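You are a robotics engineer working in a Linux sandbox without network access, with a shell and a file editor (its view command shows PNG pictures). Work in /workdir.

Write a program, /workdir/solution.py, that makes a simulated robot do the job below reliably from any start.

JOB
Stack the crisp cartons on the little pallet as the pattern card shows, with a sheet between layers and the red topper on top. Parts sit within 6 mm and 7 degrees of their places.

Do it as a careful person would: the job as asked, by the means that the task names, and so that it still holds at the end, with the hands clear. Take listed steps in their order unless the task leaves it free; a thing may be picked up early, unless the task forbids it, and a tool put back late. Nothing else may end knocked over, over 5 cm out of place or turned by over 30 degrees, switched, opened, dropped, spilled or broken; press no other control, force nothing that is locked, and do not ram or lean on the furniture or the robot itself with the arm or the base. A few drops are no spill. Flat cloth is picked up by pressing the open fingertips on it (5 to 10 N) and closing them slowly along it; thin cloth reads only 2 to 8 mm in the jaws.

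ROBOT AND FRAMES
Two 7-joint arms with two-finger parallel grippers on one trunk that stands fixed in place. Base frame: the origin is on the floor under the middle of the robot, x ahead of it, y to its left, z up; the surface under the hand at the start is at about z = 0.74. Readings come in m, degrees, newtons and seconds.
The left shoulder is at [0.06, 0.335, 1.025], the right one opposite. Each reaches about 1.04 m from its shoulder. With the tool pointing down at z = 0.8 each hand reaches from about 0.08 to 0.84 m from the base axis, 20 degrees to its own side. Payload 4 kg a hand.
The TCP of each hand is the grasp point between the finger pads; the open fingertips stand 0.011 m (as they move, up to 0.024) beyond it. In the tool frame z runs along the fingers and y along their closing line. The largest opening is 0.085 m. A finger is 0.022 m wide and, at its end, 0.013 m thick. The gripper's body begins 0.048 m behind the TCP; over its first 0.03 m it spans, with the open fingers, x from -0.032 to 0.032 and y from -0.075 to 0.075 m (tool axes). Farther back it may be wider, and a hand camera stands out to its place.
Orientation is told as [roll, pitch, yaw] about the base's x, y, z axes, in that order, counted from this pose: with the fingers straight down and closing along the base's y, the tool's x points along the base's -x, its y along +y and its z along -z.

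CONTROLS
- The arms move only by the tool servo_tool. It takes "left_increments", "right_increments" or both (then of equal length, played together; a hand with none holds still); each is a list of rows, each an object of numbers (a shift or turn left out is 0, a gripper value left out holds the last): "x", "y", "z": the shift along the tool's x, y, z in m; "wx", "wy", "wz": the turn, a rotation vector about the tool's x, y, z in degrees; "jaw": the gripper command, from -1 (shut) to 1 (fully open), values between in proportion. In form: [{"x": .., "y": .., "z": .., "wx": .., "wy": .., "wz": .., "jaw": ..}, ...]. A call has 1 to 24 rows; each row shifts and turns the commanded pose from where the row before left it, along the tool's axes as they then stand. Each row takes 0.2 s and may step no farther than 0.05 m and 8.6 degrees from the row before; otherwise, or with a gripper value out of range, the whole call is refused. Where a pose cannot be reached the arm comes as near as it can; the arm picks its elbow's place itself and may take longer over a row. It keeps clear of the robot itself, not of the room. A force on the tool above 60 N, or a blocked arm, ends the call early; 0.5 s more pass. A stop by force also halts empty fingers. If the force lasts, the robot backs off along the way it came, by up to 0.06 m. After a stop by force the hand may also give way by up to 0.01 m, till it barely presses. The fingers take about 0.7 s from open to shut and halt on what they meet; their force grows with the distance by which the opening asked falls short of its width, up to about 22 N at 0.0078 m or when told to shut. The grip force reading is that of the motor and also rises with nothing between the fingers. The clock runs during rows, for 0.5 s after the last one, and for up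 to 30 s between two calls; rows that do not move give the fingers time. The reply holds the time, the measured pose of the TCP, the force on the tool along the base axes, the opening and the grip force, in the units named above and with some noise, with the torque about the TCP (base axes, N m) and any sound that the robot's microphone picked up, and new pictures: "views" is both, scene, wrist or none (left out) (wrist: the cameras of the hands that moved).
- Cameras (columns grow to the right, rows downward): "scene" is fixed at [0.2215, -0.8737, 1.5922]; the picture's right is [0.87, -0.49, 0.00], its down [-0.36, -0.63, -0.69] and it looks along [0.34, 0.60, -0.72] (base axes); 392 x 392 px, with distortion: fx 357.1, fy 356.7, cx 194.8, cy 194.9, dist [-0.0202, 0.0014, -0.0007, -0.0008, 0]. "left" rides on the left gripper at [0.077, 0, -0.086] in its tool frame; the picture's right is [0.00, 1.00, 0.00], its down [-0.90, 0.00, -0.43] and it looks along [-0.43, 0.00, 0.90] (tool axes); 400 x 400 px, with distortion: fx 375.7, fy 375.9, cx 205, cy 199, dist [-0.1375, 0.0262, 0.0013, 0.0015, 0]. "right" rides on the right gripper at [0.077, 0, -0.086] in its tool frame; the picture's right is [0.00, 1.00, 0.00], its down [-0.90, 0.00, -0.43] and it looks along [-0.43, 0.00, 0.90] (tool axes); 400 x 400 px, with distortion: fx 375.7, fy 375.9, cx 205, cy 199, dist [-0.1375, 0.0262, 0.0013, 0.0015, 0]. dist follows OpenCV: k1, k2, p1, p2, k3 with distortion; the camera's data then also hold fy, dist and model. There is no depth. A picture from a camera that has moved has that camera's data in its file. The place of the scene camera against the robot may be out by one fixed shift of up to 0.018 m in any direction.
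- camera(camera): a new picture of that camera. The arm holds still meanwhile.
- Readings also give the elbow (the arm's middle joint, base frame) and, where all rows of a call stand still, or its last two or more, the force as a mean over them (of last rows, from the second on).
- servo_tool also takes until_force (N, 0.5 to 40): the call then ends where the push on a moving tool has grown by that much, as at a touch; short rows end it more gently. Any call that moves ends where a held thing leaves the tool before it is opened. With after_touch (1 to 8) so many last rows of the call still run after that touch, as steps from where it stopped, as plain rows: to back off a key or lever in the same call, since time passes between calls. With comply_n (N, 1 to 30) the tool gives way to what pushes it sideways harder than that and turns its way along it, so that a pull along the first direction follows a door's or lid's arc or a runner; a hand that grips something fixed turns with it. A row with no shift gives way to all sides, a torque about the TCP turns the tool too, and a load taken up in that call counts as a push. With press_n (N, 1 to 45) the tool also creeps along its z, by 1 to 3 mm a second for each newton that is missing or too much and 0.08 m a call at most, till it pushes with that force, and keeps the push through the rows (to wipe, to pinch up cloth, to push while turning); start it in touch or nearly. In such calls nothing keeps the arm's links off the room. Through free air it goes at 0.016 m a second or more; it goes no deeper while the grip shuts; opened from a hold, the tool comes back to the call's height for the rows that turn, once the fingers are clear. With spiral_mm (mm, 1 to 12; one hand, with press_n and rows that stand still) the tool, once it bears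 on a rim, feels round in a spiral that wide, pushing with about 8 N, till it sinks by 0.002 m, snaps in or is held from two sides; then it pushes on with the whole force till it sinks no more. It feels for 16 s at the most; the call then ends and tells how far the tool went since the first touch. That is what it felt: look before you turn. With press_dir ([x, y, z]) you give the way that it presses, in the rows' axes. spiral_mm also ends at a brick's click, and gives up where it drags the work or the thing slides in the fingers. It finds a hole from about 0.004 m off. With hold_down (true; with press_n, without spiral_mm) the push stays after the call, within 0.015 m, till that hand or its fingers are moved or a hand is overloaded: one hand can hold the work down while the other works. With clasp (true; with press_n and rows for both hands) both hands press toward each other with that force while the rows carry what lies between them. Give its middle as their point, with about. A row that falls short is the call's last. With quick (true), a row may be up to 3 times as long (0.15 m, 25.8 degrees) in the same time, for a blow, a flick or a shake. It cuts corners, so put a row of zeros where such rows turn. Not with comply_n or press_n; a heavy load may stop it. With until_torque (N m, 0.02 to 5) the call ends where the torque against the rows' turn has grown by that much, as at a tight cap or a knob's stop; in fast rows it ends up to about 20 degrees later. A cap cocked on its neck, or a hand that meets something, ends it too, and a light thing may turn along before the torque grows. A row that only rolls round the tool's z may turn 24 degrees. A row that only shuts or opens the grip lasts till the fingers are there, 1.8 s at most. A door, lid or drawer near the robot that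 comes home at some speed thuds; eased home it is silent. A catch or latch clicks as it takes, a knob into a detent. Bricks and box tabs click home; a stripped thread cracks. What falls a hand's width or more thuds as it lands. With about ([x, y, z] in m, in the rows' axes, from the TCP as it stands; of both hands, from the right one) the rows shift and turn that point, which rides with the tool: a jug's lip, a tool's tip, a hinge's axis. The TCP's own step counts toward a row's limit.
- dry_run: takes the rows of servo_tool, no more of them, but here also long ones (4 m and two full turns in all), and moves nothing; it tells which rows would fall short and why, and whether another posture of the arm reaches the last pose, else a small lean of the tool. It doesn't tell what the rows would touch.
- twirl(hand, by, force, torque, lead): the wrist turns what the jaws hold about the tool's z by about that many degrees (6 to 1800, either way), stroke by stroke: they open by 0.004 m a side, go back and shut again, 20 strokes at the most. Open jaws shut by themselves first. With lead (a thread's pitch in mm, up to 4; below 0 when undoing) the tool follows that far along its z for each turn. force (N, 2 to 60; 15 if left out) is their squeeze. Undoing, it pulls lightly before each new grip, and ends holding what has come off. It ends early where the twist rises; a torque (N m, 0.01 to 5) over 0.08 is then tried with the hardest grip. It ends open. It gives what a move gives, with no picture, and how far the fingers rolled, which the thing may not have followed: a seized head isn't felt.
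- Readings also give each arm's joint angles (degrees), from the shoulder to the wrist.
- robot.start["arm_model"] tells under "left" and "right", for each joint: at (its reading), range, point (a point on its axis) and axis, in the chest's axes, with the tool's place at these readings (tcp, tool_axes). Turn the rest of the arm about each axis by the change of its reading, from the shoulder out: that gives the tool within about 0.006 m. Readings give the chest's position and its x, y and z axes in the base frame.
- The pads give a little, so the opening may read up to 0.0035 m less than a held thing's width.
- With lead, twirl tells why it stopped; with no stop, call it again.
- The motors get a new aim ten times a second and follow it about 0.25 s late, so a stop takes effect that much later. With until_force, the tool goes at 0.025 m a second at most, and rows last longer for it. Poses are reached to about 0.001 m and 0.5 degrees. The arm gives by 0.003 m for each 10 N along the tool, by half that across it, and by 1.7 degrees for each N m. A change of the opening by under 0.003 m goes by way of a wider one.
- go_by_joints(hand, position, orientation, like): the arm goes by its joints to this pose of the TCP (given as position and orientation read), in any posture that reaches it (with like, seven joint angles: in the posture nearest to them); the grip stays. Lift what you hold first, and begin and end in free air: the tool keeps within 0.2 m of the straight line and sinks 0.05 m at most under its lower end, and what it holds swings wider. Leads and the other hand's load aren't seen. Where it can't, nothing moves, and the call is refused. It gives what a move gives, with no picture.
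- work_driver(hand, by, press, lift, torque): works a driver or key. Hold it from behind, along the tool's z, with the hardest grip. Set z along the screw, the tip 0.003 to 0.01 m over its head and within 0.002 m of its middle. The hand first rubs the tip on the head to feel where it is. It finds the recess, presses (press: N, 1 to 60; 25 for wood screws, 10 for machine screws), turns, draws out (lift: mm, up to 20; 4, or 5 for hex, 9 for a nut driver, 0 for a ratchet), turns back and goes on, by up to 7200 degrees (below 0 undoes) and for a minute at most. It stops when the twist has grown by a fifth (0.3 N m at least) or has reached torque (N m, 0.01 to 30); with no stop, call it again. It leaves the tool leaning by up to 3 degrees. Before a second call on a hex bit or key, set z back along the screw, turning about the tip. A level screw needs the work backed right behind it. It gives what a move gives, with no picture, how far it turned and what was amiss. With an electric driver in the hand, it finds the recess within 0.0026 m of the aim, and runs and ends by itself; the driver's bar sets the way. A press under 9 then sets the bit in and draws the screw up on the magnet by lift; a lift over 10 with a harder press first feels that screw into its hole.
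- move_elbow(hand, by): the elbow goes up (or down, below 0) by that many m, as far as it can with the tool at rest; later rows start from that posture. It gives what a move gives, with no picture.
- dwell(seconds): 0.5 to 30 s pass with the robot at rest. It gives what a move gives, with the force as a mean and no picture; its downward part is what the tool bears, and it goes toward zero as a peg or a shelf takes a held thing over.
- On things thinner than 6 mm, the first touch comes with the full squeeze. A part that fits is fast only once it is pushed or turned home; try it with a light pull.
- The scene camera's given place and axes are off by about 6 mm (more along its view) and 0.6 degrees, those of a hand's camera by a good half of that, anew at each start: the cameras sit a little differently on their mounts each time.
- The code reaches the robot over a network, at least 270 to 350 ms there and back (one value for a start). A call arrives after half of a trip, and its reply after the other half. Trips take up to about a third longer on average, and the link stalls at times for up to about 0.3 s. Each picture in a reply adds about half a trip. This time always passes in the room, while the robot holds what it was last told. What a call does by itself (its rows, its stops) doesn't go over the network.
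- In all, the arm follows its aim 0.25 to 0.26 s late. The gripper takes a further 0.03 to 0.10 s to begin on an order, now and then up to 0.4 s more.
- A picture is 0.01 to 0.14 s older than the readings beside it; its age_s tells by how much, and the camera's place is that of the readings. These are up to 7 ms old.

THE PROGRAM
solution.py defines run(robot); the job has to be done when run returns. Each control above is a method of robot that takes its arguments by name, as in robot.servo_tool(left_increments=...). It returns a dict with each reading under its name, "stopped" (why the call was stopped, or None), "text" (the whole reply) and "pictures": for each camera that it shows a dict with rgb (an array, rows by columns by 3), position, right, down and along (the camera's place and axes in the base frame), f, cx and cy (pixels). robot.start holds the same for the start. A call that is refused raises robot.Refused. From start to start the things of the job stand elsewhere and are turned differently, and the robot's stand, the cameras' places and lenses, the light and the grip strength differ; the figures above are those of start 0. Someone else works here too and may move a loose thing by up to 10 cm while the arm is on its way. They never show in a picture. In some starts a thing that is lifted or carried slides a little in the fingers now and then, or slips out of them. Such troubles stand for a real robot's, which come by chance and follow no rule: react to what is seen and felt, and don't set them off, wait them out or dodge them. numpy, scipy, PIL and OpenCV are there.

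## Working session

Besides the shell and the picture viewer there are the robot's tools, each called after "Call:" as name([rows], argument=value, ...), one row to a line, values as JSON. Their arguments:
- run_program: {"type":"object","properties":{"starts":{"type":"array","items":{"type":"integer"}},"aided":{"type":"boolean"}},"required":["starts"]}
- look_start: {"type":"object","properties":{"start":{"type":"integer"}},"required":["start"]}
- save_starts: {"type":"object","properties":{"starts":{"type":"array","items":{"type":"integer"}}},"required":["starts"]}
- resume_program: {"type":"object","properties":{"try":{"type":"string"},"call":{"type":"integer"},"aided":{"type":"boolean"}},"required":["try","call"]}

Start 0 reads:
clock: 0.0
left_position: [0.5162, 0.1696, 1.0074]
left_orientation: [-0.1, -0.2, 0.1]
left_force: [-0.1, -0.3, -0.9]
left_ft_torque: [0.01, 0.0, -0.02]
left_grip_width: 0.0855
left_gripper_force: 0.0
left_joint angles: [-1.1, 29.3, -33.3, 79.9, 16.1, 75.4, 147.2]
left_elbow: [0.2629, 0.3411, 1.3935]
right_position: [0.4293, -0.1646, 1.0838]
right_orientation: [0.0, 0.0, 0.0]
right_force: [0.4, -0.7, 0.6]
right_ft_torque: [-0.01, -0.01, 0.0]
right_grip_width: 0.0852
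right_gripper_force: 0.0
right_joint angles: [-8.5, 17.7, -44.8, 83.8, 12.5, 83.6, 143.6]
right_elbow: [0.1824, -0.3558, 1.4242]
chest position: [-0.0, 0.0, 1.0249]
chest axes: [[1.0, 0.0004, 0.0], [-0.0004, 1.0, 0.0], [0.0, 0.0, 1.0]]
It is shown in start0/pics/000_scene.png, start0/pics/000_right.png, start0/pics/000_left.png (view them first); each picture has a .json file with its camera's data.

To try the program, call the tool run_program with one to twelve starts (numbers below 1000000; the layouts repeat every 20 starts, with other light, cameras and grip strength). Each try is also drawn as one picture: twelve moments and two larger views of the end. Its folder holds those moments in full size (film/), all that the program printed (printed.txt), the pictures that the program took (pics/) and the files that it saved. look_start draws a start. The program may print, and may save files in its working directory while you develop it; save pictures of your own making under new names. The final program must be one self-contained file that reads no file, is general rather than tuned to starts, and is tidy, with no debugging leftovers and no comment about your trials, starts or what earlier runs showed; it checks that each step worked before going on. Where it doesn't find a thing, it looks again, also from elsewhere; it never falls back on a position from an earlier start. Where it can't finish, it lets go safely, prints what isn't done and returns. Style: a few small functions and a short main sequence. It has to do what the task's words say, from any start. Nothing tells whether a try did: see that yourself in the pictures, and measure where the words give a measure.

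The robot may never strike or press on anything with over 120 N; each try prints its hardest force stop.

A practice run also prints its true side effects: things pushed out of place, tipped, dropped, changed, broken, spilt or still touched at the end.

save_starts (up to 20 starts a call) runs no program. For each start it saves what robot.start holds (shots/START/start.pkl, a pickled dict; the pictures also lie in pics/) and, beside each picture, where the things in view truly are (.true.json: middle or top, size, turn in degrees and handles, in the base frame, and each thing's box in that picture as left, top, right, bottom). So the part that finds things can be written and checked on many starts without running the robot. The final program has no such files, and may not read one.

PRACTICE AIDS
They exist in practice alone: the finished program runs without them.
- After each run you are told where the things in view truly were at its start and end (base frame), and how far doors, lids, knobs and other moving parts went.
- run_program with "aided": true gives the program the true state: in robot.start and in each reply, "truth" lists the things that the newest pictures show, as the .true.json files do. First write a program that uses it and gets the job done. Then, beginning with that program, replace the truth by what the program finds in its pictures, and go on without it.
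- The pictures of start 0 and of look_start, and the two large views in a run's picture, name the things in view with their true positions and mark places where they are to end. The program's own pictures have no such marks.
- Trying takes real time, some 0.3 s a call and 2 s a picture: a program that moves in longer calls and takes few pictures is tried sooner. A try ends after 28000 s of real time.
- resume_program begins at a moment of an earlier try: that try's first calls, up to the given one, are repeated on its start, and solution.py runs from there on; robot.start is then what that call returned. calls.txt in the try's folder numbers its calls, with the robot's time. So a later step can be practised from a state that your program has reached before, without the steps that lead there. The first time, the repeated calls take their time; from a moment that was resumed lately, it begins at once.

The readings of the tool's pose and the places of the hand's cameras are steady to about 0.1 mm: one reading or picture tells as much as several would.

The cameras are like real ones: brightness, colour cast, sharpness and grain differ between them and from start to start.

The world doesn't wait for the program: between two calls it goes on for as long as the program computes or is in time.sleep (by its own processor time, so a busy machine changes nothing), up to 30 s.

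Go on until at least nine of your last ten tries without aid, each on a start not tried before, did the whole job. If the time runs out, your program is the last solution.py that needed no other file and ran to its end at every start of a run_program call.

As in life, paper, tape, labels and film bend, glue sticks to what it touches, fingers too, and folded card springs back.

```bash
cd /workdir; ls -laR . | head -50; cat start0/pics/*.json; nproc; python3 -V
```

```text
.:
total 16
drwxr-xr-x  4 agent agent 4096 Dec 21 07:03 .
drwxr-xr-x 22 root  root  4096 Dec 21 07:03 ..
drwxr-xr-x  2 agent agent 4096 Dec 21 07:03 pics
drwxr-xr-x  3 agent agent 4096 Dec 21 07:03 start0

./pics:
total 8
drwxr-xr-x 2 agent agent 4096 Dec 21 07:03 .
drwxr-xr-x 4 agent agent 4096 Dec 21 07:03 ..

./start0:
total 12
drwxr-xr-x 3 agent agent 4096 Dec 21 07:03 .
drwxr-xr-x 4 agent agent 4096 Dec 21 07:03 ..
drwxr-xr-x 2 agent agent 4096 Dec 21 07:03 pics

./start0/pics:
total 736
drwxr-xr-x 2 agent agent   4096 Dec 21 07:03 .
drwxr-xr-x 3 agent agent   4096 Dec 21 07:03 ..
-rw-r--r-- 1 agent agent    275 Jan  1  1970 000_left.json
-rw-r--r-- 1 agent agent 227264 Jan  1  1970 000_left.png
-rw-r--r-- 1 agent agent    272 Jan  1  1970 000_right.json
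-rw-r--r-- 1 agent agent 239312 Jan  1  1970 000_right.png
-rw-r--r-- 1 agent agent    277 Jan  1  1970 000_scene.json
-rw-r--r-- 1 agent agent 261714 Jan  1  1970 000_scene.png
{"position": [0.4399, 0.1685, 1.0916], "right": [-0.0002, 1.0, -0.0014], "down": [0.9016, 0.0007, 0.4326], "along": [0.4326, -0.0012, -0.9016], "f": 375.7, "cx": 205.0, "cy": 199.0, "fy": 375.9, "dist": [-0.1375, 0.0262, 0.0013, 0.0015, 0], "model": "radial", "age_s": 0.036}{"position": [0.3527, -0.1637, 1.1688], "right": [-0.0001, 1.0, 0.0002], "down": [0.9029, -0.0, 0.4299], "along": [0.4299, 0.0003, -0.9029], "f": 375.7, "cx": 205.0, "cy": 199.0, "fy": 375.9, "dist": [-0.1375, 0.0262, 0.0013, 0.0015, 0], "model": "radial", "age_s": 0.029}{"position": [0.2215, -0.8737, 1.5922], "right": [0.869, -0.4948, 0.0], "down": [-0.3567, -0.6264, -0.6932], "along": [0.343, 0.6023, -0.7208], "f": 357.1, "cx": 194.8, "cy": 194.9, "fy": 356.7, "dist": [-0.0202, 0.0014, -0.0007, -0.0008, 0], "model": "radial", "age_s": 0.082}2
Python 3.13.15
```

View /workdir/start0/pics/000_scene.png

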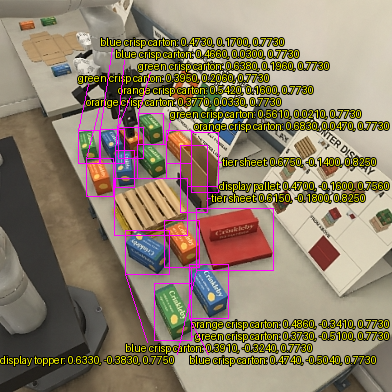

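View /workdir/start0/pics/000_right.png

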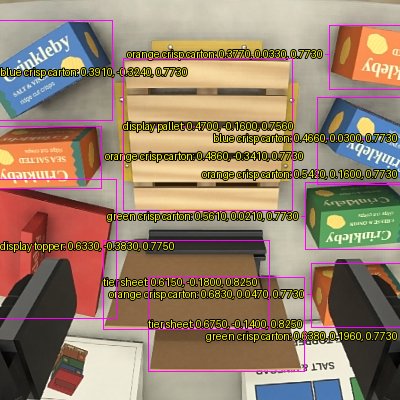

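View /workdir/start0/pics/000_left.png

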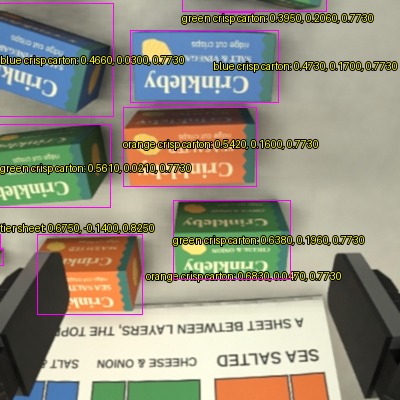

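Call:
save_starts(starts=[0,1,2,3,4,5,6,7,8,9,10,11,12,13,14,15,16,17,18,19])

```text
shots/0: start.pkl, pics/000_scene.true.json, pics/000_right.true.json, pics/000_left.true.json
shots/1: start.pkl, pics/000_scene.true.json, pics/000_right.true.json, pics/000_left.true.json
shots/2: start.pkl, pics/000_scene.true.json, pics/000_right.true.json, pics/000_left.true.json
shots/3: start.pkl, pics/000_scene.true.json, pics/000_right.true.json, pics/000_left.true.json
shots/4: start.pkl, pics/000_scene.true.json, pics/000_right.true.json, pics/000_left.true.json
shots/5: start.pkl, pics/000_scene.true.json, pics/000_right.true.json, pics/000_left.true.json
shots/6: start.pkl, pics/000_scene.true.json, pics/000_right.true.json, pics/000_left.true.json
shots/7: start.pkl, pics/000_scene.true.json, pics/000_right.true.json, pics/000_left.true.json
shots/8: start.pkl, pics/000_scene.true.json, pics/000_right.true.json, pics/000_left.true.json
shots/9: start.pkl, pics/000_scene.true.json, pics/000_right.true.json, pics/000_left.true.json
shots/10: start.pkl, pics/000_scene.true.json, pics/000_right.true.json, pics/000_left.true.json
shots/11: start.pkl, pics/000_scene.true.json, pics/000_right.true.json, pics/000_left.true.json
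shots/12: start.pkl, pics/000_scene.true.json, pics/000_right.true.json, pics/000_left.true.json
shots/13: start.pkl, pics/000_scene.true.json, pics/000_right.true.json, pics/000_left.true.json
shots/14: start.pkl, pics/000_scene.true.json, pics/000_right.true.json, pics/000_left.true.json
shots/15: start.pkl, pics/000_scene.true.json, pics/000_right.true.json, pics/000_left.true.json
shots/16: start.pkl, pics/000_scene.true.json, pics/000_right.true.json, pics/000_left.true.json
shots/17: start.pkl, pics/000_scene.true.json, pics/000_right.true.json, pics/000_left.true.json
shots/18: start.pkl, pics/000_scene.true.json, pics/000_right.true.json, pics/000_left.true.json
shots/19: start.pkl, pics/000_scene.true.json, pics/000_right.true.json, pics/000_left.true.json
```

Call:
look_start(start=1)

```text
clock: 0.0
left_position: [0.4775, 0.2594, 0.9973]
left_orientation: [0.0, 0.0, 0.0]
left_force: [-0.2, 0.1, -0.3]
left_ft_torque: [0.01, 0.01, -0.01]
left_grip_width: 0.0852
left_gripper_force: 0.1
left_joint angles: [-22.3, 24.8, -46.1, 92.6, 18.6, 70.7, 152.6]
left_elbow: [0.2182, 0.4059, 1.4067]
right_position: [0.4389, -0.1366, 1.0477]
right_orientation: [0.0, 0.0, 0.0]
right_force: [0.0, 0.2, 0.9]
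right_ft_torque: [-0.02, -0.01, -0.01]
right_grip_width: 0.0851
right_gripper_force: 0.0
right_joint angles: [0.7, 20.4, -37.4, 85.7, 12.5, 78.1, 141.2]
right_elbow: [0.2048, -0.3329, 1.4203]
chest position: [-0.0001, 0.0, 1.0248]
chest axes: [[1.0, 0.0004, 0.0], [-0.0004, 1.0, 0.0], [0.0, 0.0, 1.0]]
pictures: runs/002_start1/pics/000_scene.png, runs/002_start1/pics/000_right.png, runs/002_start1/pics/000_left.png
```

```bash
cd /workdir; ls -R shots/0; cat shots/0/pics/000_scene.true.json; echo; python3 -c "
import pickle
s=pickle.load(open('shots/0/start.pkl','rb'))
for k,v in s.items():
    if k=='pictures':
        for c,p in v.items(): print(c,{a:(b if a!='rgb' else b.shape) for a,b in p.items()})
    else: print(k,repr(v))
"; pip list 2>/dev/null
```

```text
shots/0:
pics
start.pkl

shots/0/pics:
000_left.json
000_left.png
000_left.true.json
000_right.json
000_right.png
000_right.true.json
000_scene.json
000_scene.png
000_scene.true.json
{"time_s": 0.0, "things": [{"name": "orange crisp carton", "centre": [0.377, 0.033, 0.773], "size": [0.104, 0.05, 0.066], "yaw": -95.0, "tilt": 0, "foot_top_z": [0.74, 0.806], "box": [86, 158, 113, 196]}, {"name": "orange crisp carton", "centre": [0.486, -0.341, 0.773], "size": [0.104, 0.05, 0.066], "yaw": -89.0, "tilt": 0, "foot_top_z": [0.74, 0.806], "box": [164, 220, 199, 267]}, {"name": "orange crisp carton", "centre": [0.542, 0.16, 0.773], "size": [0.104, 0.05, 0.066], "yaw": -88.0, "tilt": 0, "foot_top_z": [0.74, 0.806], "box": [118, 127, 143, 158]}, {"name": "orange crisp carton", "centre": [0.683, 0.047, 0.773], "size": [0.104, 0.05, 0.066], "yaw": -87.0, "tilt": 0, "foot_top_z": [0.74, 0.806], "box": [166, 130, 191, 163]}, {"name": "tier sheet", "centre": [0.615, -0.18, 0.825], "size": [0.158, 0.158, 0.003], "yaw": -90.0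, "tilt": 90, "foot_top_z": [0.746, 0.904], "box": [180, 145, 207, 212]}, {"name": "green crisp carton", "centre": [0.395, 0.206, 0.773], "size": [0.104, 0.05, 0.066], "yaw": -101.0, "tilt": 0, "foot_top_z": [0.74, 0.806], "box": [78, 130, 99, 163]}, {"name": "green crisp carton", "centre": [0.561, 0.021, 0.773], "size": [0.104, 0.05, 0.066], "yaw": -85.0, "tilt": 0, "foot_top_z": [0.74, 0.806], "box": [137, 144, 166, 178]}, {"name": "green crisp carton", "centre": [0.373, -0.51, 0.773], "size": [0.104, 0.05, 0.066], "yaw": -92.0, "tilt": 0, "foot_top_z": [0.74, 0.806], "box": [154, 283, 191, 340]}, {"name": "green crisp carton", "centre": [0.638, 0.196, 0.773], "size": [0.104, 0.05, 0.066], "yaw": -89.0, "tilt": 0, "foot_top_z": [0.74, 0.806], "box": [138, 113, 163, 144]}, {"name": "tier sheet", "centre": [0.675, -0.14, 0.825], "size": [0.158, 0.158, 0.003], "yaw": -90.0, "tilt": 90, "foot_top_z": [0.746, 0.904], "box": [191, 132, 218, 192]}, {"name": "blue crisp carton", "centre": [0.466, 0.03, 0.773], "size": [0.104, 0.05, 0.066], "yaw": -110.0, "tilt": 0, "foot_top_z": [0.74, 0.806], "box": [115, 150, 134, 187]}, {"name": "blue crisp carton", "centre": [0.391, -0.324, 0.773], "size": [0.104, 0.05, 0.066], "yaw": 116.0, "tilt": 0, "foot_top_z": [0.74, 0.806], "box": [125, 230, 169, 274]}, {"name": "blue crisp carton", "centre": [0.473, 0.17, 0.773], "size": [0.104, 0.05, 0.066], "yaw": -90.0, "tilt": 0, "foot_top_z": [0.74, 0.806], "box": [100, 129, 124, 163]}, {"name": "blue crisp carton", "centre": [0.474, -0.504, 0.773], "size": [0.104, 0.05, 0.066], "yaw": -91.0, "tilt": 0, "foot_top_z": [0.74, 0.806], "box": [189, 264, 228, 318]}, {"name": "display topper", "centre": [0.633, -0.383, 0.775], "size": [0.172, 0.172, 0.071], "yaw": -15.0, "tilt": 0, "foot_top_z": [0.74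, 0.811], "box": [196, 208, 273, 270]}, {"name": "display pallet", "centre": [0.47, -0.16, 0.756], "size": [0.17, 0.17, 0.032], "yaw": -90.0, "tilt": 0, "foot_top_z": [0.74, 0.772], "box": [114, 178, 187, 235]}]}
stopped None
text 'clock: 0.0\nleft_position: [0.5162, 0.1696, 1.0074]\nleft_orientation: [-0.1, -0.2, 0.1]\nleft_force: [-0.1, -0.3, -0.9]\nleft_ft_torque: [0.01, 0.0, -0.02]\nleft_grip_width: 0.0855\nleft_gripper_force: 0.0\nleft_joint angles: [-1.1, 29.3, -33.3, 79.9, 16.1, 75.4, 147.2]\nleft_elbow: [0.2629, 0.3411, 1.3935]\nright_position: [0.4293, -0.1646, 1.0838]\nright_orientation: [0.0, 0.0, 0.0]\nright_force: [0.4, -0.7, 0.6]\nright_ft_torque: [-0.01, -0.01, 0.0]\nright_grip_width: 0.0852\nright_gripper_force: 0.0\nright_joint angles: [-8.5, 17.7, -44.8, 83.8, 12.5, 83.6, 143.6]\nright_elbow: [0.1824, -0.3558, 1.4242]\nchest position: [-0.0, 0.0, 1.0249]\nchest axes: [[1.0, 0.0004, 0.0], [-0.0004, 1.0, 0.0], [0.0, 0.0, 1.0]]'
clock 0.0
left_position [0.5162, 0.1696, 1.0074]
left_orientation [-0.1, -0.2, 0.1]
left_force [-0.1, -0.3, -0.9]
left_ft_torque [0.01, 0.0, -0.02]
left_grip_width 0.0855
left_gripper_force 0.0
left_joint angles [-1.1, 29.3, -33.3, 79.9, 16.1, 75.4, 147.2]
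left_elbow [0.2629, 0.3411, 1.3935]
right_position [0.4293, -0.1646, 1.0838]
right_orientation [0.0, 0.0, 0.0]
right_force [0.4, -0.7, 0.6]
right_ft_torque [-0.01, -0.01, 0.0]
right_grip_width 0.0852
right_gripper_force 0.0
right_joint angles [-8.5, 17.7, -44.8, 83.8, 12.5, 83.6, 143.6]
right_elbow [0.1824, -0.3558, 1.4242]
chest position [-0.0, 0.0, 1.0249]
chest axes [[1.0, 0.0004, 0.0], [-0.0004, 1.0, 0.0], [0.0, 0.0, 1.0]]
scene {'position': array([ 0.2215, -0.8737,  1.5922]), 'right': array([ 0.869 , -0.4948,  0.    ]), 'down': array([-0.3567, -0.6264, -0.6932]), 'along': array([ 0.343 ,  0.6023, -0.7208]), 'f': 357.1, 'cx': 194.8, 'cy': 194.9, 'fy': 356.7, 'dist': array([-0.0202,  0.0014, -0.0007, -0.0008,  0.    ]), 'model': 'radial', 'age_s': 0.082, 'rgb': (392, 392, 3)}
right {'position': array([ 0.3527, -0.1637,  1.1688]), 'right': array([-1.e-04,  1.e+00,  2.e-04]), 'down': array([ 0.9029, -0.    ,  0.4299]), 'along': array([ 4.299e-01,  3.000e-04, -9.029e-01]), 'f': 375.7, 'cx': 205.0, 'cy': 199.0, 'fy': 375.9, 'dist': array([-0.1375,  0.0262,  0.0013,  0.0015,  0.    ]), 'model': 'radial', 'age_s': 0.029, 'rgb': (400, 400, 3)}
left {'position': array([0.4399, 0.1685, 1.0916]), 'right': array([-2.0e-04,  1.0e+00, -1.4e-03]), 'down': array([9.016e-01, 7.000e-04, 4.326e-01]), 'along': array([ 0.4326, -0.0012, -0.9016]), 'f': 375.7, 'cx': 205.0, 'cy': 199.0, 'fy': 375.9, 'dist': array([-0.1375,  0.0262,  0.0013,  0.0015,  0.    ]), 'model': 'radial', 'age_s': 0.036, 'rgb': (400, 400, 3)}
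arm_model {'left': {'at': [-1.07, 29.31, -33.25, 79.85, 16.12, 75.4, 147.16], 'range': [[-175.0, 175.0], [-126.0, 126.0], [-175.0, 175.0], [2.0, 145.0], [-175.0, 175.0], [-117.0, 117.0], [-175.0, 175.0]], 'point': [[0.06, 0.33, -0.1284], [0.0599, 0.3354, 0.0], [0.1627, 0.3437, 0.1835], [0.2628, 0.3402, 0.3686], [0.4295, 0.2255, 0.3184], [0.5156, 0.1698, 0.292], [0.516, 0.1694, 0.1245]], 'axis': [[0.0, 0.0, -1.0], [-0.0188, 0.9998, 0.0], [0.4894, 0.0092, 0.872], [0.4624, 0.8451, -0.2684], [0.8141, -0.5246, -0.2493], [0.5418, 0.8405, 0.0005], [0.0027, -0.0012, -1.0]], 'slides': [False, False, False, False, False, False, False], 'tcp': [0.5164, 0.1693, -0.0175], 'tool_axes': [[-1.0, -0.0007, -0.0027], [-0.0007, 1.0, -0.0012], [0.0027, -0.0012, -1.0]]}, 'right': {'at': [-8.5, 17.73, -44.84, 83.79, 12.47, 83.57, 143.65], 'range': [[-175.0, 175.0], [-126.0, 126.0], [-175.0, 175.0], [2.0, 145.0], [-175.0, 175.0], [-117.0, 117.0], [-175.0, 175.0]], 'point': [[0.06, -0.33, -0.1284], [0.0592, -0.3353, 0.0], [0.1216, -0.3511, 0.2004], [0.1814, -0.3555, 0.4021], [0.3447, -0.2275, 0.3803], [0.4293, -0.165, 0.3684], [0.4293, -0.1648, 0.201]], 'axis': [[0.0, 0.0, 1.0], [0.1478, 0.989, 0.0], [-0.3012, 0.045, -0.9525], [-0.5595, 0.8005, 0.2148], [-0.8002, -0.5892, 0.1116], [-0.5929, 0.8053, 0.0001], [-0.0002, -0.0003, 1.0]], 'slides': [False, False, False, False, False, False, False], 'tcp': [0.4293, -0.1647, 0.0589], 'tool_axes': [[-1.0, -0.0003, -0.0002], [-0.0003, 1.0, 0.0003], [0.0002, 0.0003, -1.0]]}}
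```

```bash
cd /workdir; mkdir -p v; python3 -c "
import cv2,numpy as np
for s in [0,1]:
  im=cv2.imread(f'shots/{s}/pics/000_scene.png')
  cv2.imwrite(f'v/s{s}.png',cv2.resize(im,None,fx=3,fy=3,interpolation=cv2.INTER_CUBIC))
ims=[cv2.imread(f'shots/{s}/pics/000_scene.png') for s in range(20)]
print([i.shape for i in ims])
for k in range(2):
  cv2.imwrite(f'v/all{k}.png',np.vstack([np.hstack(ims[k*8+r*4:k*8+r*4+4]) for r in range(2+k)]))
"
```

```text
[(392, 392, 3), (392, 392, 3), (392, 392, 3), (392, 392, 3), (392, 392, 3), (392, 392, 3), (392, 392, 3), (392, 392, 3), (392, 392, 3), (392, 392, 3), (392, 392, 3), (392, 392, 3), (392, 392, 3), (392, 392, 3), (392, 392, 3), (392, 392, 3), (392, 392, 3), (392, 392, 3), (392, 392, 3), (392, 392, 3)]
```

View /workdir/v/s0.png

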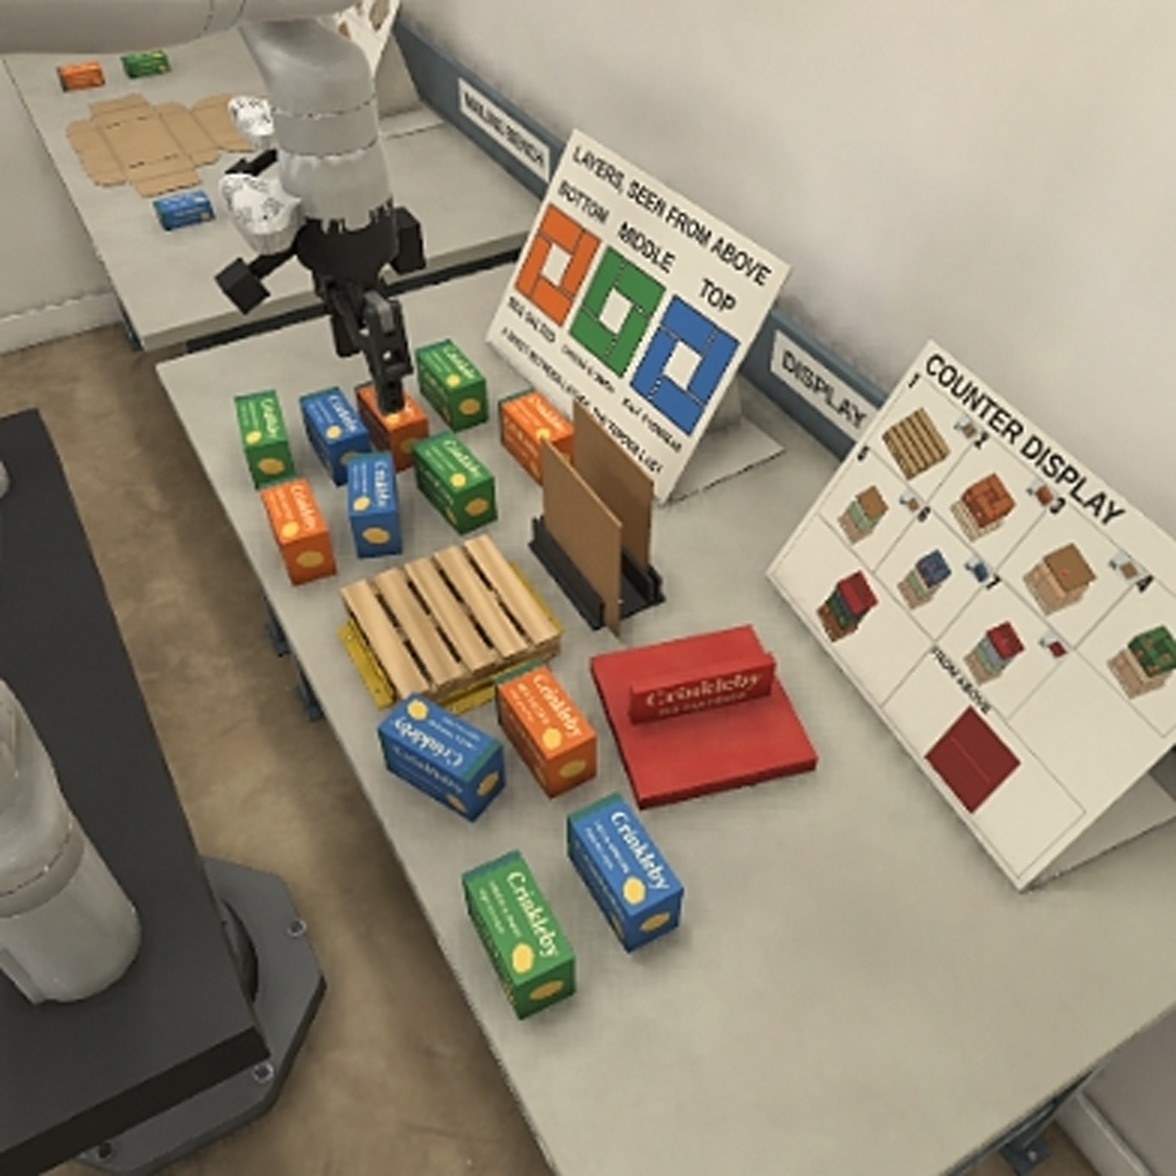

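View /workdir/v/all0.png

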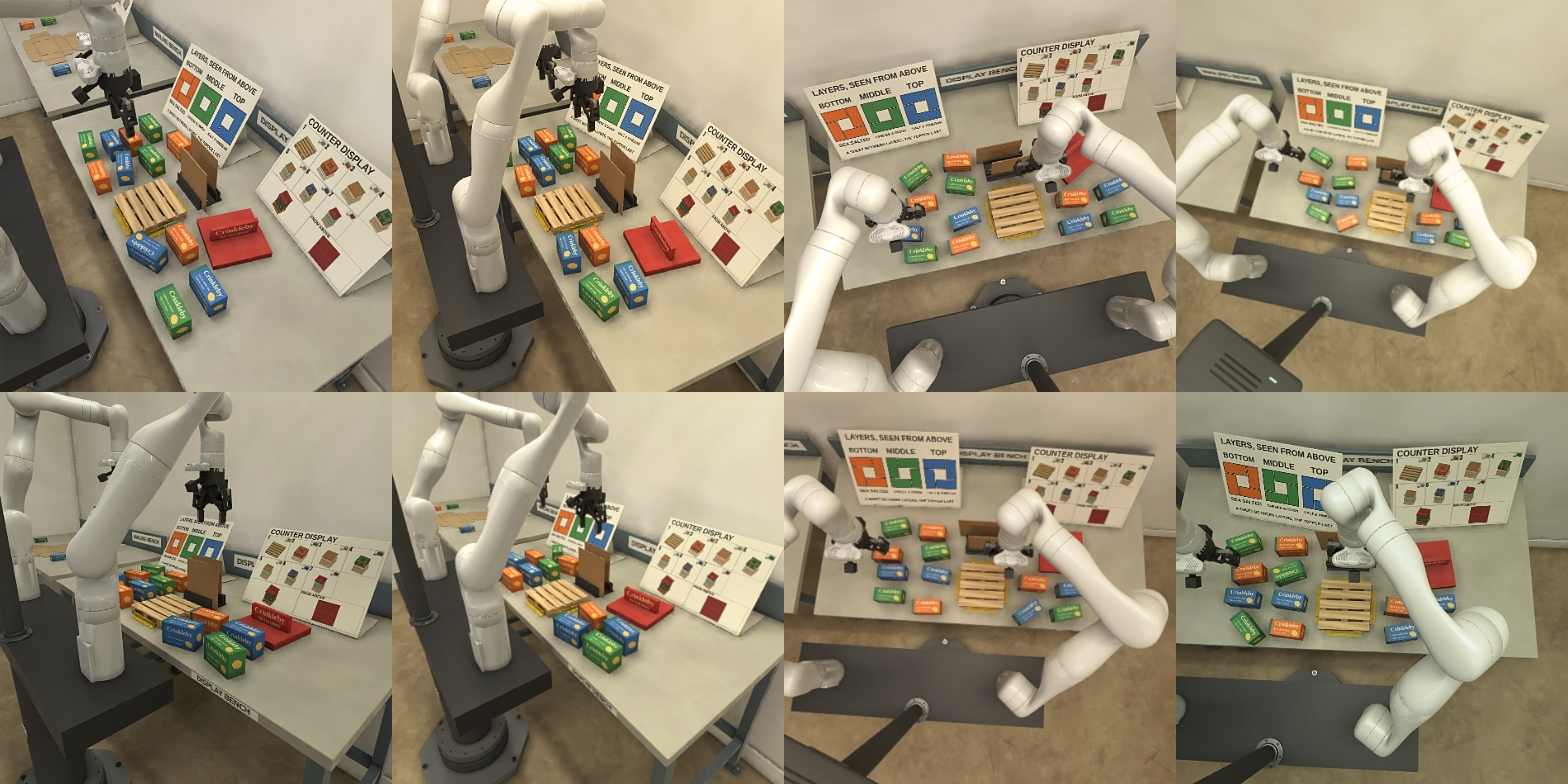

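View /workdir/v/all1.png

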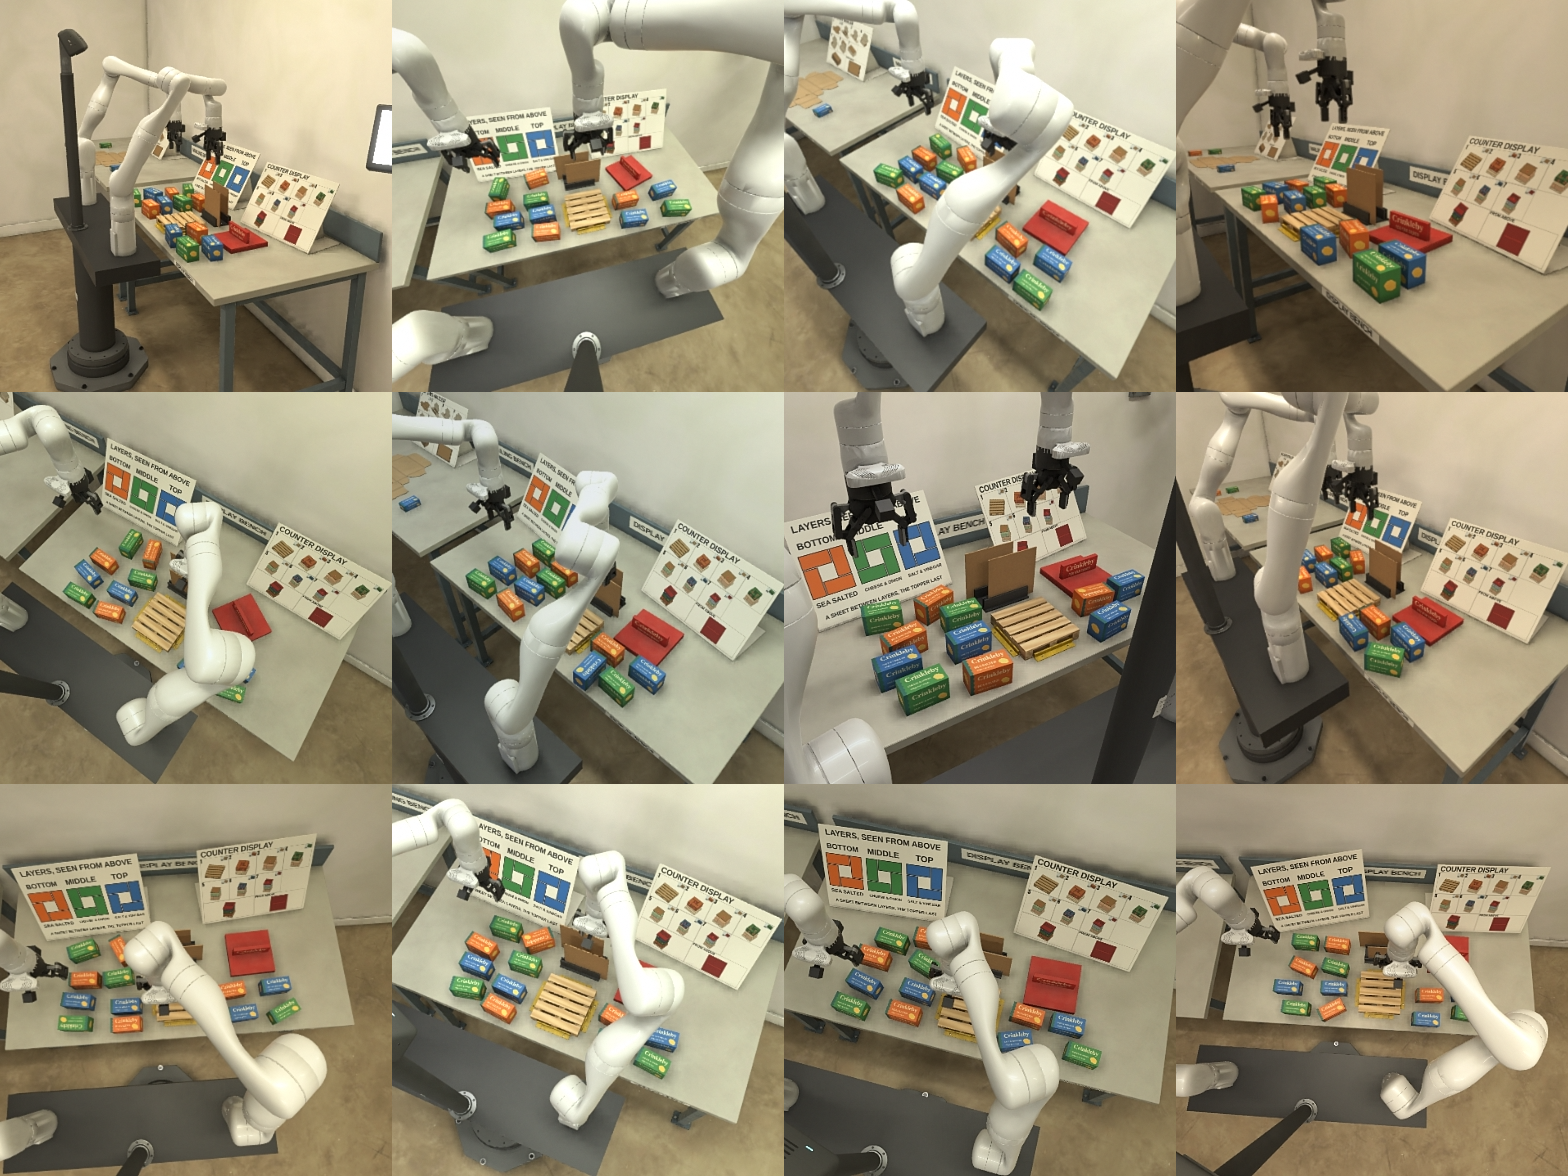

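```bash
cd /workdir; cat > tr.py <<'E'
import json,pickle,numpy as np
def truth(s):
    out=[]
    for c in ['scene','left','right']:
        for t in json.load(open(f'shots/{s}/pics/000_{c}.true.json'))['things']:
            if not any(o['name']==t['name'] and o['centre']==t['centre'] for o in out): out.append(t)
    return out
def start(s): return pickle.load(open(f'shots/{s}/start.pkl','rb'))
E
python3 -c "
from tr import *
for s in range(20):
    T=truth(s); st=start(s)
    print(s,len(T),st['left_position'],st['left_orientation'],st['right_position'],st['right_orientation'],st['pictures']['left']['f'],st['pictures']['left']['rgb'].shape, st['chest position'])
    for t in T:
        if 'carton' not in t['name']: print('    ',t['name'],t['centre'],t['yaw'],t['size'] if s<1 else '',t['foot_top_z'])
import cv2
ims=[]
for s in range(20):
    im=np.full((330,390,3),255,np.uint8)
    for t in truth(s):
        c=t['centre'];a=np.radians(t['yaw']);sz=t['size']
        if 'sheet' in t['name']: sz=[.158,.003]
        R=np.array([[np.cos(a),-np.sin(a)],[np.sin(a),np.cos(a)]])
        P=np.array([[1,1],[1,-1],[-1,-1],[-1,1]])*np.array(sz[:2])/2@R.T+c[:2]
        col={'o':(0,128,255),'g':(0,160,0),'b':(255,80,0),'t':(0,0,0),'d':(0,0,200)}[t['name'][0]]
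        cv2.polylines(im,[np.int32(np.c_[(0.38-P[:,1])*370,(0.95-P[:,0])*370]*16)],True,col,1,cv2.LINE_AA,4)
    cv2.putText(im,str(s),(5,20),0,.7,(0,0,0))
    ims.append(im[:260])
cv2.imwrite('v/lay.png',np.vstack([np.hstack(ims[r*4:r*4+4]) for r in range(5)]))
cs=[]
for s,b in [(2,(15,55,165,165)),(6,(45,30,195,140)),(7,(25,35,175,145)),(14,(0,90,200,237)),(16,(10,60,160,170)),(18,(25,35,175,145))]:
    im=cv2.imread(f'shots/{s}/pics/000_scene.png')[b[1]:b[3],b[0]:b[2]]
    cs.append(cv2.resize(im,(600,440),interpolation=cv2.INTER_CUBIC))
cv2.imwrite('v/cards.png',np.vstack([np.hstack(cs[:3]),np.hstack(cs[3:])]))
"
```

```text
0 16 [0.5162, 0.1696, 1.0074] [-0.1, -0.2, 0.1] [0.4293, -0.1646, 1.0838] [0.0, 0.0, 0.0] 375.7 (400, 400, 3) [-0.0, 0.0, 1.0249]
     tier sheet [0.615, -0.18, 0.825] -90.0 [0.158, 0.158, 0.003] [0.746, 0.904]
     tier sheet [0.675, -0.14, 0.825] -90.0 [0.158, 0.158, 0.003] [0.746, 0.904]
     display topper [0.633, -0.383, 0.775] -15.0 [0.172, 0.172, 0.071] [0.74, 0.811]
     display pallet [0.47, -0.16, 0.756] -90.0 [0.17, 0.17, 0.032] [0.74, 0.772]
1 16 [0.4775, 0.2594, 0.9973] [0.0, 0.0, 0.0] [0.4389, -0.1366, 1.0477] [0.0, 0.0, 0.0] 375.7 (400, 400, 3) [-0.0001, 0.0, 1.0248]
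     tier sheet [0.515, -0.18, 0.825] -90.0  [0.746, 0.904]
     tier sheet [0.575, -0.14, 0.825] -90.0  [0.746, 0.904]
     display topper [0.548, -0.433, 0.775] -98.0  [0.74, 0.811]
     display pallet [0.37, -0.16, 0.756] -90.0  [0.74, 0.772]
2 16 [0.4585, 0.2917, 1.0516] [0.0, 0.0, 0.0] [0.531, -0.1148, 1.004] [0.0, 0.0, 0.0] 375.7 (400, 400, 3) [0.0002, 0.0, 1.0248]
     tier sheet [0.615, -0.08, 0.825] -90.0  [0.746, 0.904]
     tier sheet [0.675, -0.04, 0.825] -90.0  [0.746, 0.904]
     display topper [0.642, -0.31, 0.775] -62.0  [0.74, 0.811]
     display pallet [0.47, -0.06, 0.756] -90.0  [0.74, 0.772]
3 16 [0.5021, 0.2077, 1.0349] [0.0, 0.0, 0.1] [0.4785, -0.2582, 1.0716] [0.0, 0.0, 0.0] 375.7 (400, 400, 3) [0.0002, -0.0001, 1.0248]
     tier sheet [0.565, -0.23, 0.825] -90.0  [0.746, 0.904]
     tier sheet [0.625, -0.19, 0.825] -90.0  [0.746, 0.904]
     display topper [0.563, -0.489, 0.775] -91.0  [0.74, 0.811]
     display pallet [0.42, -0.21, 0.756] -90.0  [0.74, 0.772]
4 16 [0.4239, 0.1783, 1.0833] [0.0, 0.0, 0.0] [0.4816, -0.2518, 1.0564] [0.0, 0.0, 0.0] 375.7 (400, 400, 3) [-0.0, 0.0001, 1.0248]
     tier sheet [0.515, -0.18, 0.825] -90.0  [0.746, 0.904]
     tier sheet [0.575, -0.14, 0.825] -90.0  [0.746, 0.904]
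     display topper [0.529, -0.465, 0.775] -95.0  [0.74, 0.811]
     display pallet [0.37, -0.16, 0.756] -90.0  [0.74, 0.772]
     leaflet [0.76, -0.455, 0.873] -89.0  [0.74, 1.005]
5 16 [0.507, 0.196, 1.0201] [0.0, 0.0, 0.0] [0.516, -0.1706, 0.9971] [0.0, 0.0, 0.0] 375.7 (400, 400, 3) [-0.0001, -0.0001, 1.0248]
     tier sheet [0.515, -0.18, 0.825] -90.0  [0.746, 0.904]
     tier sheet [0.575, -0.14, 0.825] -90.0  [0.746, 0.904]
     display topper [0.57, -0.395, 0.775] -82.0  [0.74, 0.811]
     display pallet [0.37, -0.16, 0.756] -90.0  [0.74, 0.772]
     pattern card [0.754, 0.188, 0.873] -84.0  [0.74, 1.005]
6 16 [0.441, 0.1298, 1.0667] [0.0, 0.0, 0.0] [0.4643, -0.2826, 1.0161] [0.0, 0.0, 0.0] 375.7 (400, 400, 3) [0.0001, -0.0, 1.0249]
     tier sheet [0.565, -0.23, 0.825] -90.0  [0.746, 0.904]
     tier sheet [0.625, -0.19, 0.825] -90.0  [0.746, 0.904]
     display topper [0.579, -0.516, 0.775] -89.0  [0.74, 0.811]
     display pallet [0.42, -0.21, 0.756] -90.0  [0.74, 0.772]
7 16 [0.4488, 0.1002, 1.0689] [0.0, 0.0, 0.0] [0.4745, -0.2651, 1.0754] [0.0, -0.1, 0.0] 375.7 (400, 400, 3) [-0.0001, 0.0, 1.0246]
     tier sheet [0.565, -0.23, 0.825] -90.0  [0.746, 0.904]
     tier sheet [0.625, -0.19, 0.825] -90.0  [0.746, 0.904]
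     display topper [0.578, -0.489, 0.775] -82.0  [0.74, 0.811]
     display pallet [0.42, -0.21, 0.756] -90.0  [0.74, 0.772]
     pattern card [0.815, 0.022, 0.873] -99.0  [0.74, 1.005]
8 16 [0.4953, 0.2238, 1.0034] [0.0, 0.0, 0.1] [0.5017, -0.2092, 1.0418] [0.0, -0.1, 0.0] 375.7 (400, 400, 3) [-0.0001, 0.0, 1.0247]
     tier sheet [0.515, -0.18, 0.825] -90.0  [0.746, 0.904]
     tier sheet [0.575, -0.14, 0.825] -90.0  [0.746, 0.904]
     display topper [0.518, -0.429, 0.775] -88.0  [0.74, 0.811]
     display pallet [0.37, -0.16, 0.756] -90.0  [0.74, 0.772]
9 16 [0.4983, 0.2167, 1.034] [0.0, 0.0, 0.1] [0.4428, -0.124, 1.0648] [0.0, 0.0, 0.0] 375.7 (400, 400, 3) [0.0, -0.0, 1.0249]
     tier sheet [0.565, -0.13, 0.825] -90.0  [0.746, 0.904]
     tier sheet [0.625, -0.09, 0.825] -90.0  [0.746, 0.904]
     display topper [0.583, -0.371, 0.775] 19.0  [0.74, 0.811]
     display pallet [0.42, -0.11, 0.756] -90.0  [0.74, 0.772]
10 16 [0.5155, 0.1717, 1.0153] [0.0, 0.0, 0.0] [0.4828, -0.2498, 1.0255] [0.0, 0.0, 0.0] 375.7 (400, 400, 3) [0.0001, 0.0, 1.0248]
     tier sheet [0.565, -0.18, 0.825] -90.0  [0.746, 0.904]
     tier sheet [0.625, -0.14, 0.825] -90.0  [0.746, 0.904]
     display topper [0.58, -0.433, 0.775] -89.0  [0.74, 0.811]
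     display pallet [0.42, -0.16, 0.756] -90.0  [0.74, 0.772]
11 16 [0.5122, 0.1815, 0.9892] [0.0, 0.0, 0.0] [0.4833, -0.2487, 1.0708] [0.0, -0.1, 0.0] 375.7 (400, 400, 3) [0.0, 0.0, 1.0248]
     tier sheet [0.615, -0.18, 0.825] -90.0  [0.746, 0.904]
     tier sheet [0.675, -0.14, 0.825] -90.0  [0.746, 0.904]
     display topper [0.627, -0.396, 0.775] -85.0  [0.74, 0.811]
     display pallet [0.47, -0.16, 0.756] -90.0  [0.74, 0.772]
12 16 [0.4984, 0.2163, 1.0621] [0.0, 0.0, 0.0] [0.49, -0.2351, 1.0397] [0.0, -0.1, 0.0] 375.7 (400, 400, 3) [-0.0001, -0.0001, 1.0249]
     tier sheet [0.515, -0.18, 0.825] -90.0  [0.746, 0.904]
     tier sheet [0.575, -0.14, 0.825] -90.0  [0.746, 0.904]
     display topper [0.543, -0.412, 0.775] -122.0  [0.74, 0.811]
     display pallet [0.37, -0.16, 0.756] -90.0  [0.74, 0.772]
13 16 [0.4875, 0.2402, 1.0088] [0.0, 0.0, 0.0] [0.5117, -0.1831, 1.0183] [0.0, 0.0, 0.0] 375.7 (400, 400, 3) [0.0, 0.0001, 1.0248]
     tier sheet [0.615, -0.13, 0.825] -90.0  [0.746, 0.904]
     tier sheet [0.675, -0.09, 0.825] -90.0  [0.746, 0.904]
     display topper [0.618, -0.343, 0.775] -88.0  [0.74, 0.811]
     display pallet [0.47, -0.11, 0.756] -90.0  [0.74, 0.772]
14 15 [0.4301, 0.1624, 1.0962] [0.0, 0.0, 0.1] [0.4755, -0.2636, 1.0645] [0.0, -0.1, 0.0] 375.7 (400, 400, 3) [-0.0, -0.0002, 1.025]
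     tier sheet [0.565, -0.23, 0.825] -90.0  [0.746, 0.904]
     tier sheet [0.625, -0.19, 0.825] -90.0  [0.746, 0.904]
     display topper [0.565, -0.482, 0.775] -90.0  [0.74, 0.811]
     display pallet [0.42, -0.21, 0.756] -90.0  [0.74, 0.772]
15 16 [0.5178, 0.166, 1.0185] [0.0, -0.1, 0.0] [0.4236, -0.179, 1.0809] [0.1, -0.1, 0.0] 375.7 (400, 400, 3) [-0.0001, 0.0, 1.025]
     tier sheet [0.515, -0.18, 0.825] -90.0  [0.746, 0.904]
     tier sheet [0.575, -0.14, 0.825] -90.0  [0.746, 0.904]
     display topper [0.52, -0.42, 0.775] -88.0  [0.74, 0.811]
     pattern card [0.753, 0.139, 0.873] -85.0  [0.74, 1.005]
     display pallet [0.37, -0.16, 0.756] -90.0  [0.74, 0.772]
16 16 [0.5009, 0.2104, 1.0206] [0.0, 0.0, 0.0] [0.4392, -0.1371, 1.0524] [0.1, -0.1, 0.0] 375.7 (400, 400, 3) [0.0001, 0.0, 1.0248]
     tier sheet [0.615, -0.18, 0.825] -90.0  [0.746, 0.904]
     tier sheet [0.675, -0.14, 0.825] -90.0  [0.746, 0.904]
     display topper [0.628, -0.445, 0.775] -88.0  [0.74, 0.811]
     display pallet [0.47, -0.16, 0.756] -90.0  [0.74, 0.772]
17 16 [0.519, 0.1609, 1.0307] [0.0, 0.0, 0.0] [0.4958, -0.2234, 1.0612] [0.0, -0.1, 0.0] 375.7 (400, 400, 3) [0.0001, -0.0002, 1.0249]
     tier sheet [0.515, -0.18, 0.825] -90.0  [0.746, 0.904]
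     tier sheet [0.575, -0.14, 0.825] -90.0  [0.746, 0.904]
     display topper [0.537, -0.397, 0.775] -93.0  [0.74, 0.811]
     pattern card [0.729, 0.163, 0.873] -93.0  [0.74, 1.005]
     display pallet [0.37, -0.16, 0.756] -90.0  [0.74, 0.772]
18 16 [0.4249, 0.1757, 1.0909] [0.0, 0.0, 0.0] [0.4369, -0.1438, 1.0728] [0.0, 0.0, 0.0] 375.7 (400, 400, 3) [0.0001, 0.0001, 1.0247]
     tier sheet [0.615, -0.18, 0.825] -90.0  [0.746, 0.904]
     tier sheet [0.675, -0.14, 0.825] -90.0  [0.746, 0.904]
     display topper [0.62, -0.407, 0.775] -87.0  [0.74, 0.811]
     display pallet [0.47, -0.16, 0.756] -90.0  [0.74, 0.772]
19 16 [0.5223, 0.1504, 1.0322] [0.0, 0.0, 0.1] [0.4511, -0.3031, 1.0435] [0.0, 0.0, 0.0] 375.7 (400, 400, 3) [-0.0, 0.0, 1.0247]
     tier sheet [0.565, -0.28, 0.825] -90.0  [0.746, 0.904]
     tier sheet [0.625, -0.24, 0.825] -90.0  [0.746, 0.904]
     display topper [0.606, -0.544, 0.775] -92.0  [0.74, 0.811]
     display pallet [0.42, -0.26, 0.756] -90.0  [0.74, 0.772]
     pattern card [0.809, 0.032, 0.873] -76.0  [0.74, 1.005]Traceback (most recent call last):
  File "<string>", line 17, in <module>
    col={'o':(0,128,255),'g':(0,160,0),'b':(255,80,0),'t':(0,0,0),'d':(0,0,200)}[t['name'][0]]
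        ~~~~~~~~~~~~~~~~~~~~~~~~~~~~~~~~~~~~~~~~~~~~~~~~~~~~~~~~~~~~~~~~~~~~~~~~^^^^^^^^^^^^^^
KeyError: 'l'
```

View /workdir/v/lay.png

```text
The path /workdir/v/lay.png does not exist. Please provide a valid path.
```

View /workdir/v/cards.png

```text
The path /workdir/v/cards.png does not exist. Please provide a valid path.
```

```bash
cd /workdir; python3 -c "
from tr import *
import cv2
ims=[]
for s in range(20):
    im=np.full((330,390,3),255,np.uint8)
    for t in truth(s):
        c=t['centre'];a=np.radians(t['yaw']);sz=t['size']
        if t['name'][0] in 'lp': print(t)
        if 'sheet' in t['name']: sz=[.158,.003]
        R=np.array([[np.cos(a),-np.sin(a)],[np.sin(a),np.cos(a)]])
        P=np.array([[1,1],[1,-1],[-1,-1],[-1,1]])*np.array(sz[:2])/2@R.T+c[:2]
        col={'o':(0,128,255),'g':(0,160,0),'b':(255,80,0),'t':(0,0,0),'d':(0,0,200)}.get(t['name'][0],(128,128,128))
        cv2.polylines(im,[np.int32(np.c_[(0.38-P[:,1])*370,(0.90-P[:,0])*370]*16)],True,col,1,cv2.LINE_AA,4)
    cv2.putText(im,str(s),(5,20),0,.7,(0,0,0))
    ims.append(im[:260])
cv2.imwrite('v/lay.png',np.vstack([np.hstack(ims[r*4:r*4+4]) for r in range(5)]))
cs=[]
for s,b in [(2,(15,55,165,165)),(6,(45,30,195,140)),(7,(25,35,175,145)),(14,(0,90,200,237)),(16,(10,60,160,170)),(18,(25,35,175,145))]:
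    im=cv2.imread(f'shots/{s}/pics/000_scene.png')[b[1]:b[3],b[0]:b[2]]
    cs.append(cv2.resize(im,(600,440),interpolation=cv2.INTER_CUBIC))
cv2.imwrite('v/cards.png',np.vstack([np.hstack(cs[:3]),np.hstack(cs[3:])]))
for c in ['left','right']:
  ims=[cv2.imread(f'shots/{s}/pics/000_{c}.png') for s in range(12)]
  cv2.imwrite(f'v/{c}.png',np.vstack([np.hstack(ims[r*4:r*4+4]) for r in range(3)]))
"
```

```text
{'name': 'leaflet', 'centre': [0.76, -0.455, 0.873], 'size': [0.42, 0.193, 0.265], 'yaw': -89.0, 'tilt': 0, 'foot_top_z': [0.74, 1.005], 'box': [242, 135, 392, 248]}
{'name': 'pattern card', 'centre': [0.754, 0.188, 0.873], 'size': [0.42, 0.19, 0.265], 'yaw': -84.0, 'tilt': 0, 'foot_top_z': [0.74, 1.005], 'box': [153, 101, 234, 173]}
{'name': 'pattern card', 'centre': [0.815, 0.022, 0.873], 'size': [0.42, 0.19, 0.265], 'yaw': -99.0, 'tilt': 0, 'foot_top_z': [0.74, 1.005], 'box': [36, 39, 167, 140]}
{'name': 'pattern card', 'centre': [0.753, 0.139, 0.873], 'size': [0.42, 0.19, 0.265], 'yaw': -85.0, 'tilt': 0, 'foot_top_z': [0.74, 1.005], 'box': [162, 95, 247, 173]}
{'name': 'pattern card', 'centre': [0.729, 0.163, 0.873], 'size': [0.42, 0.19, 0.265], 'yaw': -93.0, 'tilt': 0, 'foot_top_z': [0.74, 1.005], 'box': [75, 31, 193, 151]}
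{'name': 'pattern card', 'centre': [0.809, 0.032, 0.873], 'size': [0.42, 0.19, 0.265], 'yaw': -76.0, 'tilt': 0, 'foot_top_z': [0.74, 1.005], 'box': [74, 65, 194, 149]}
```

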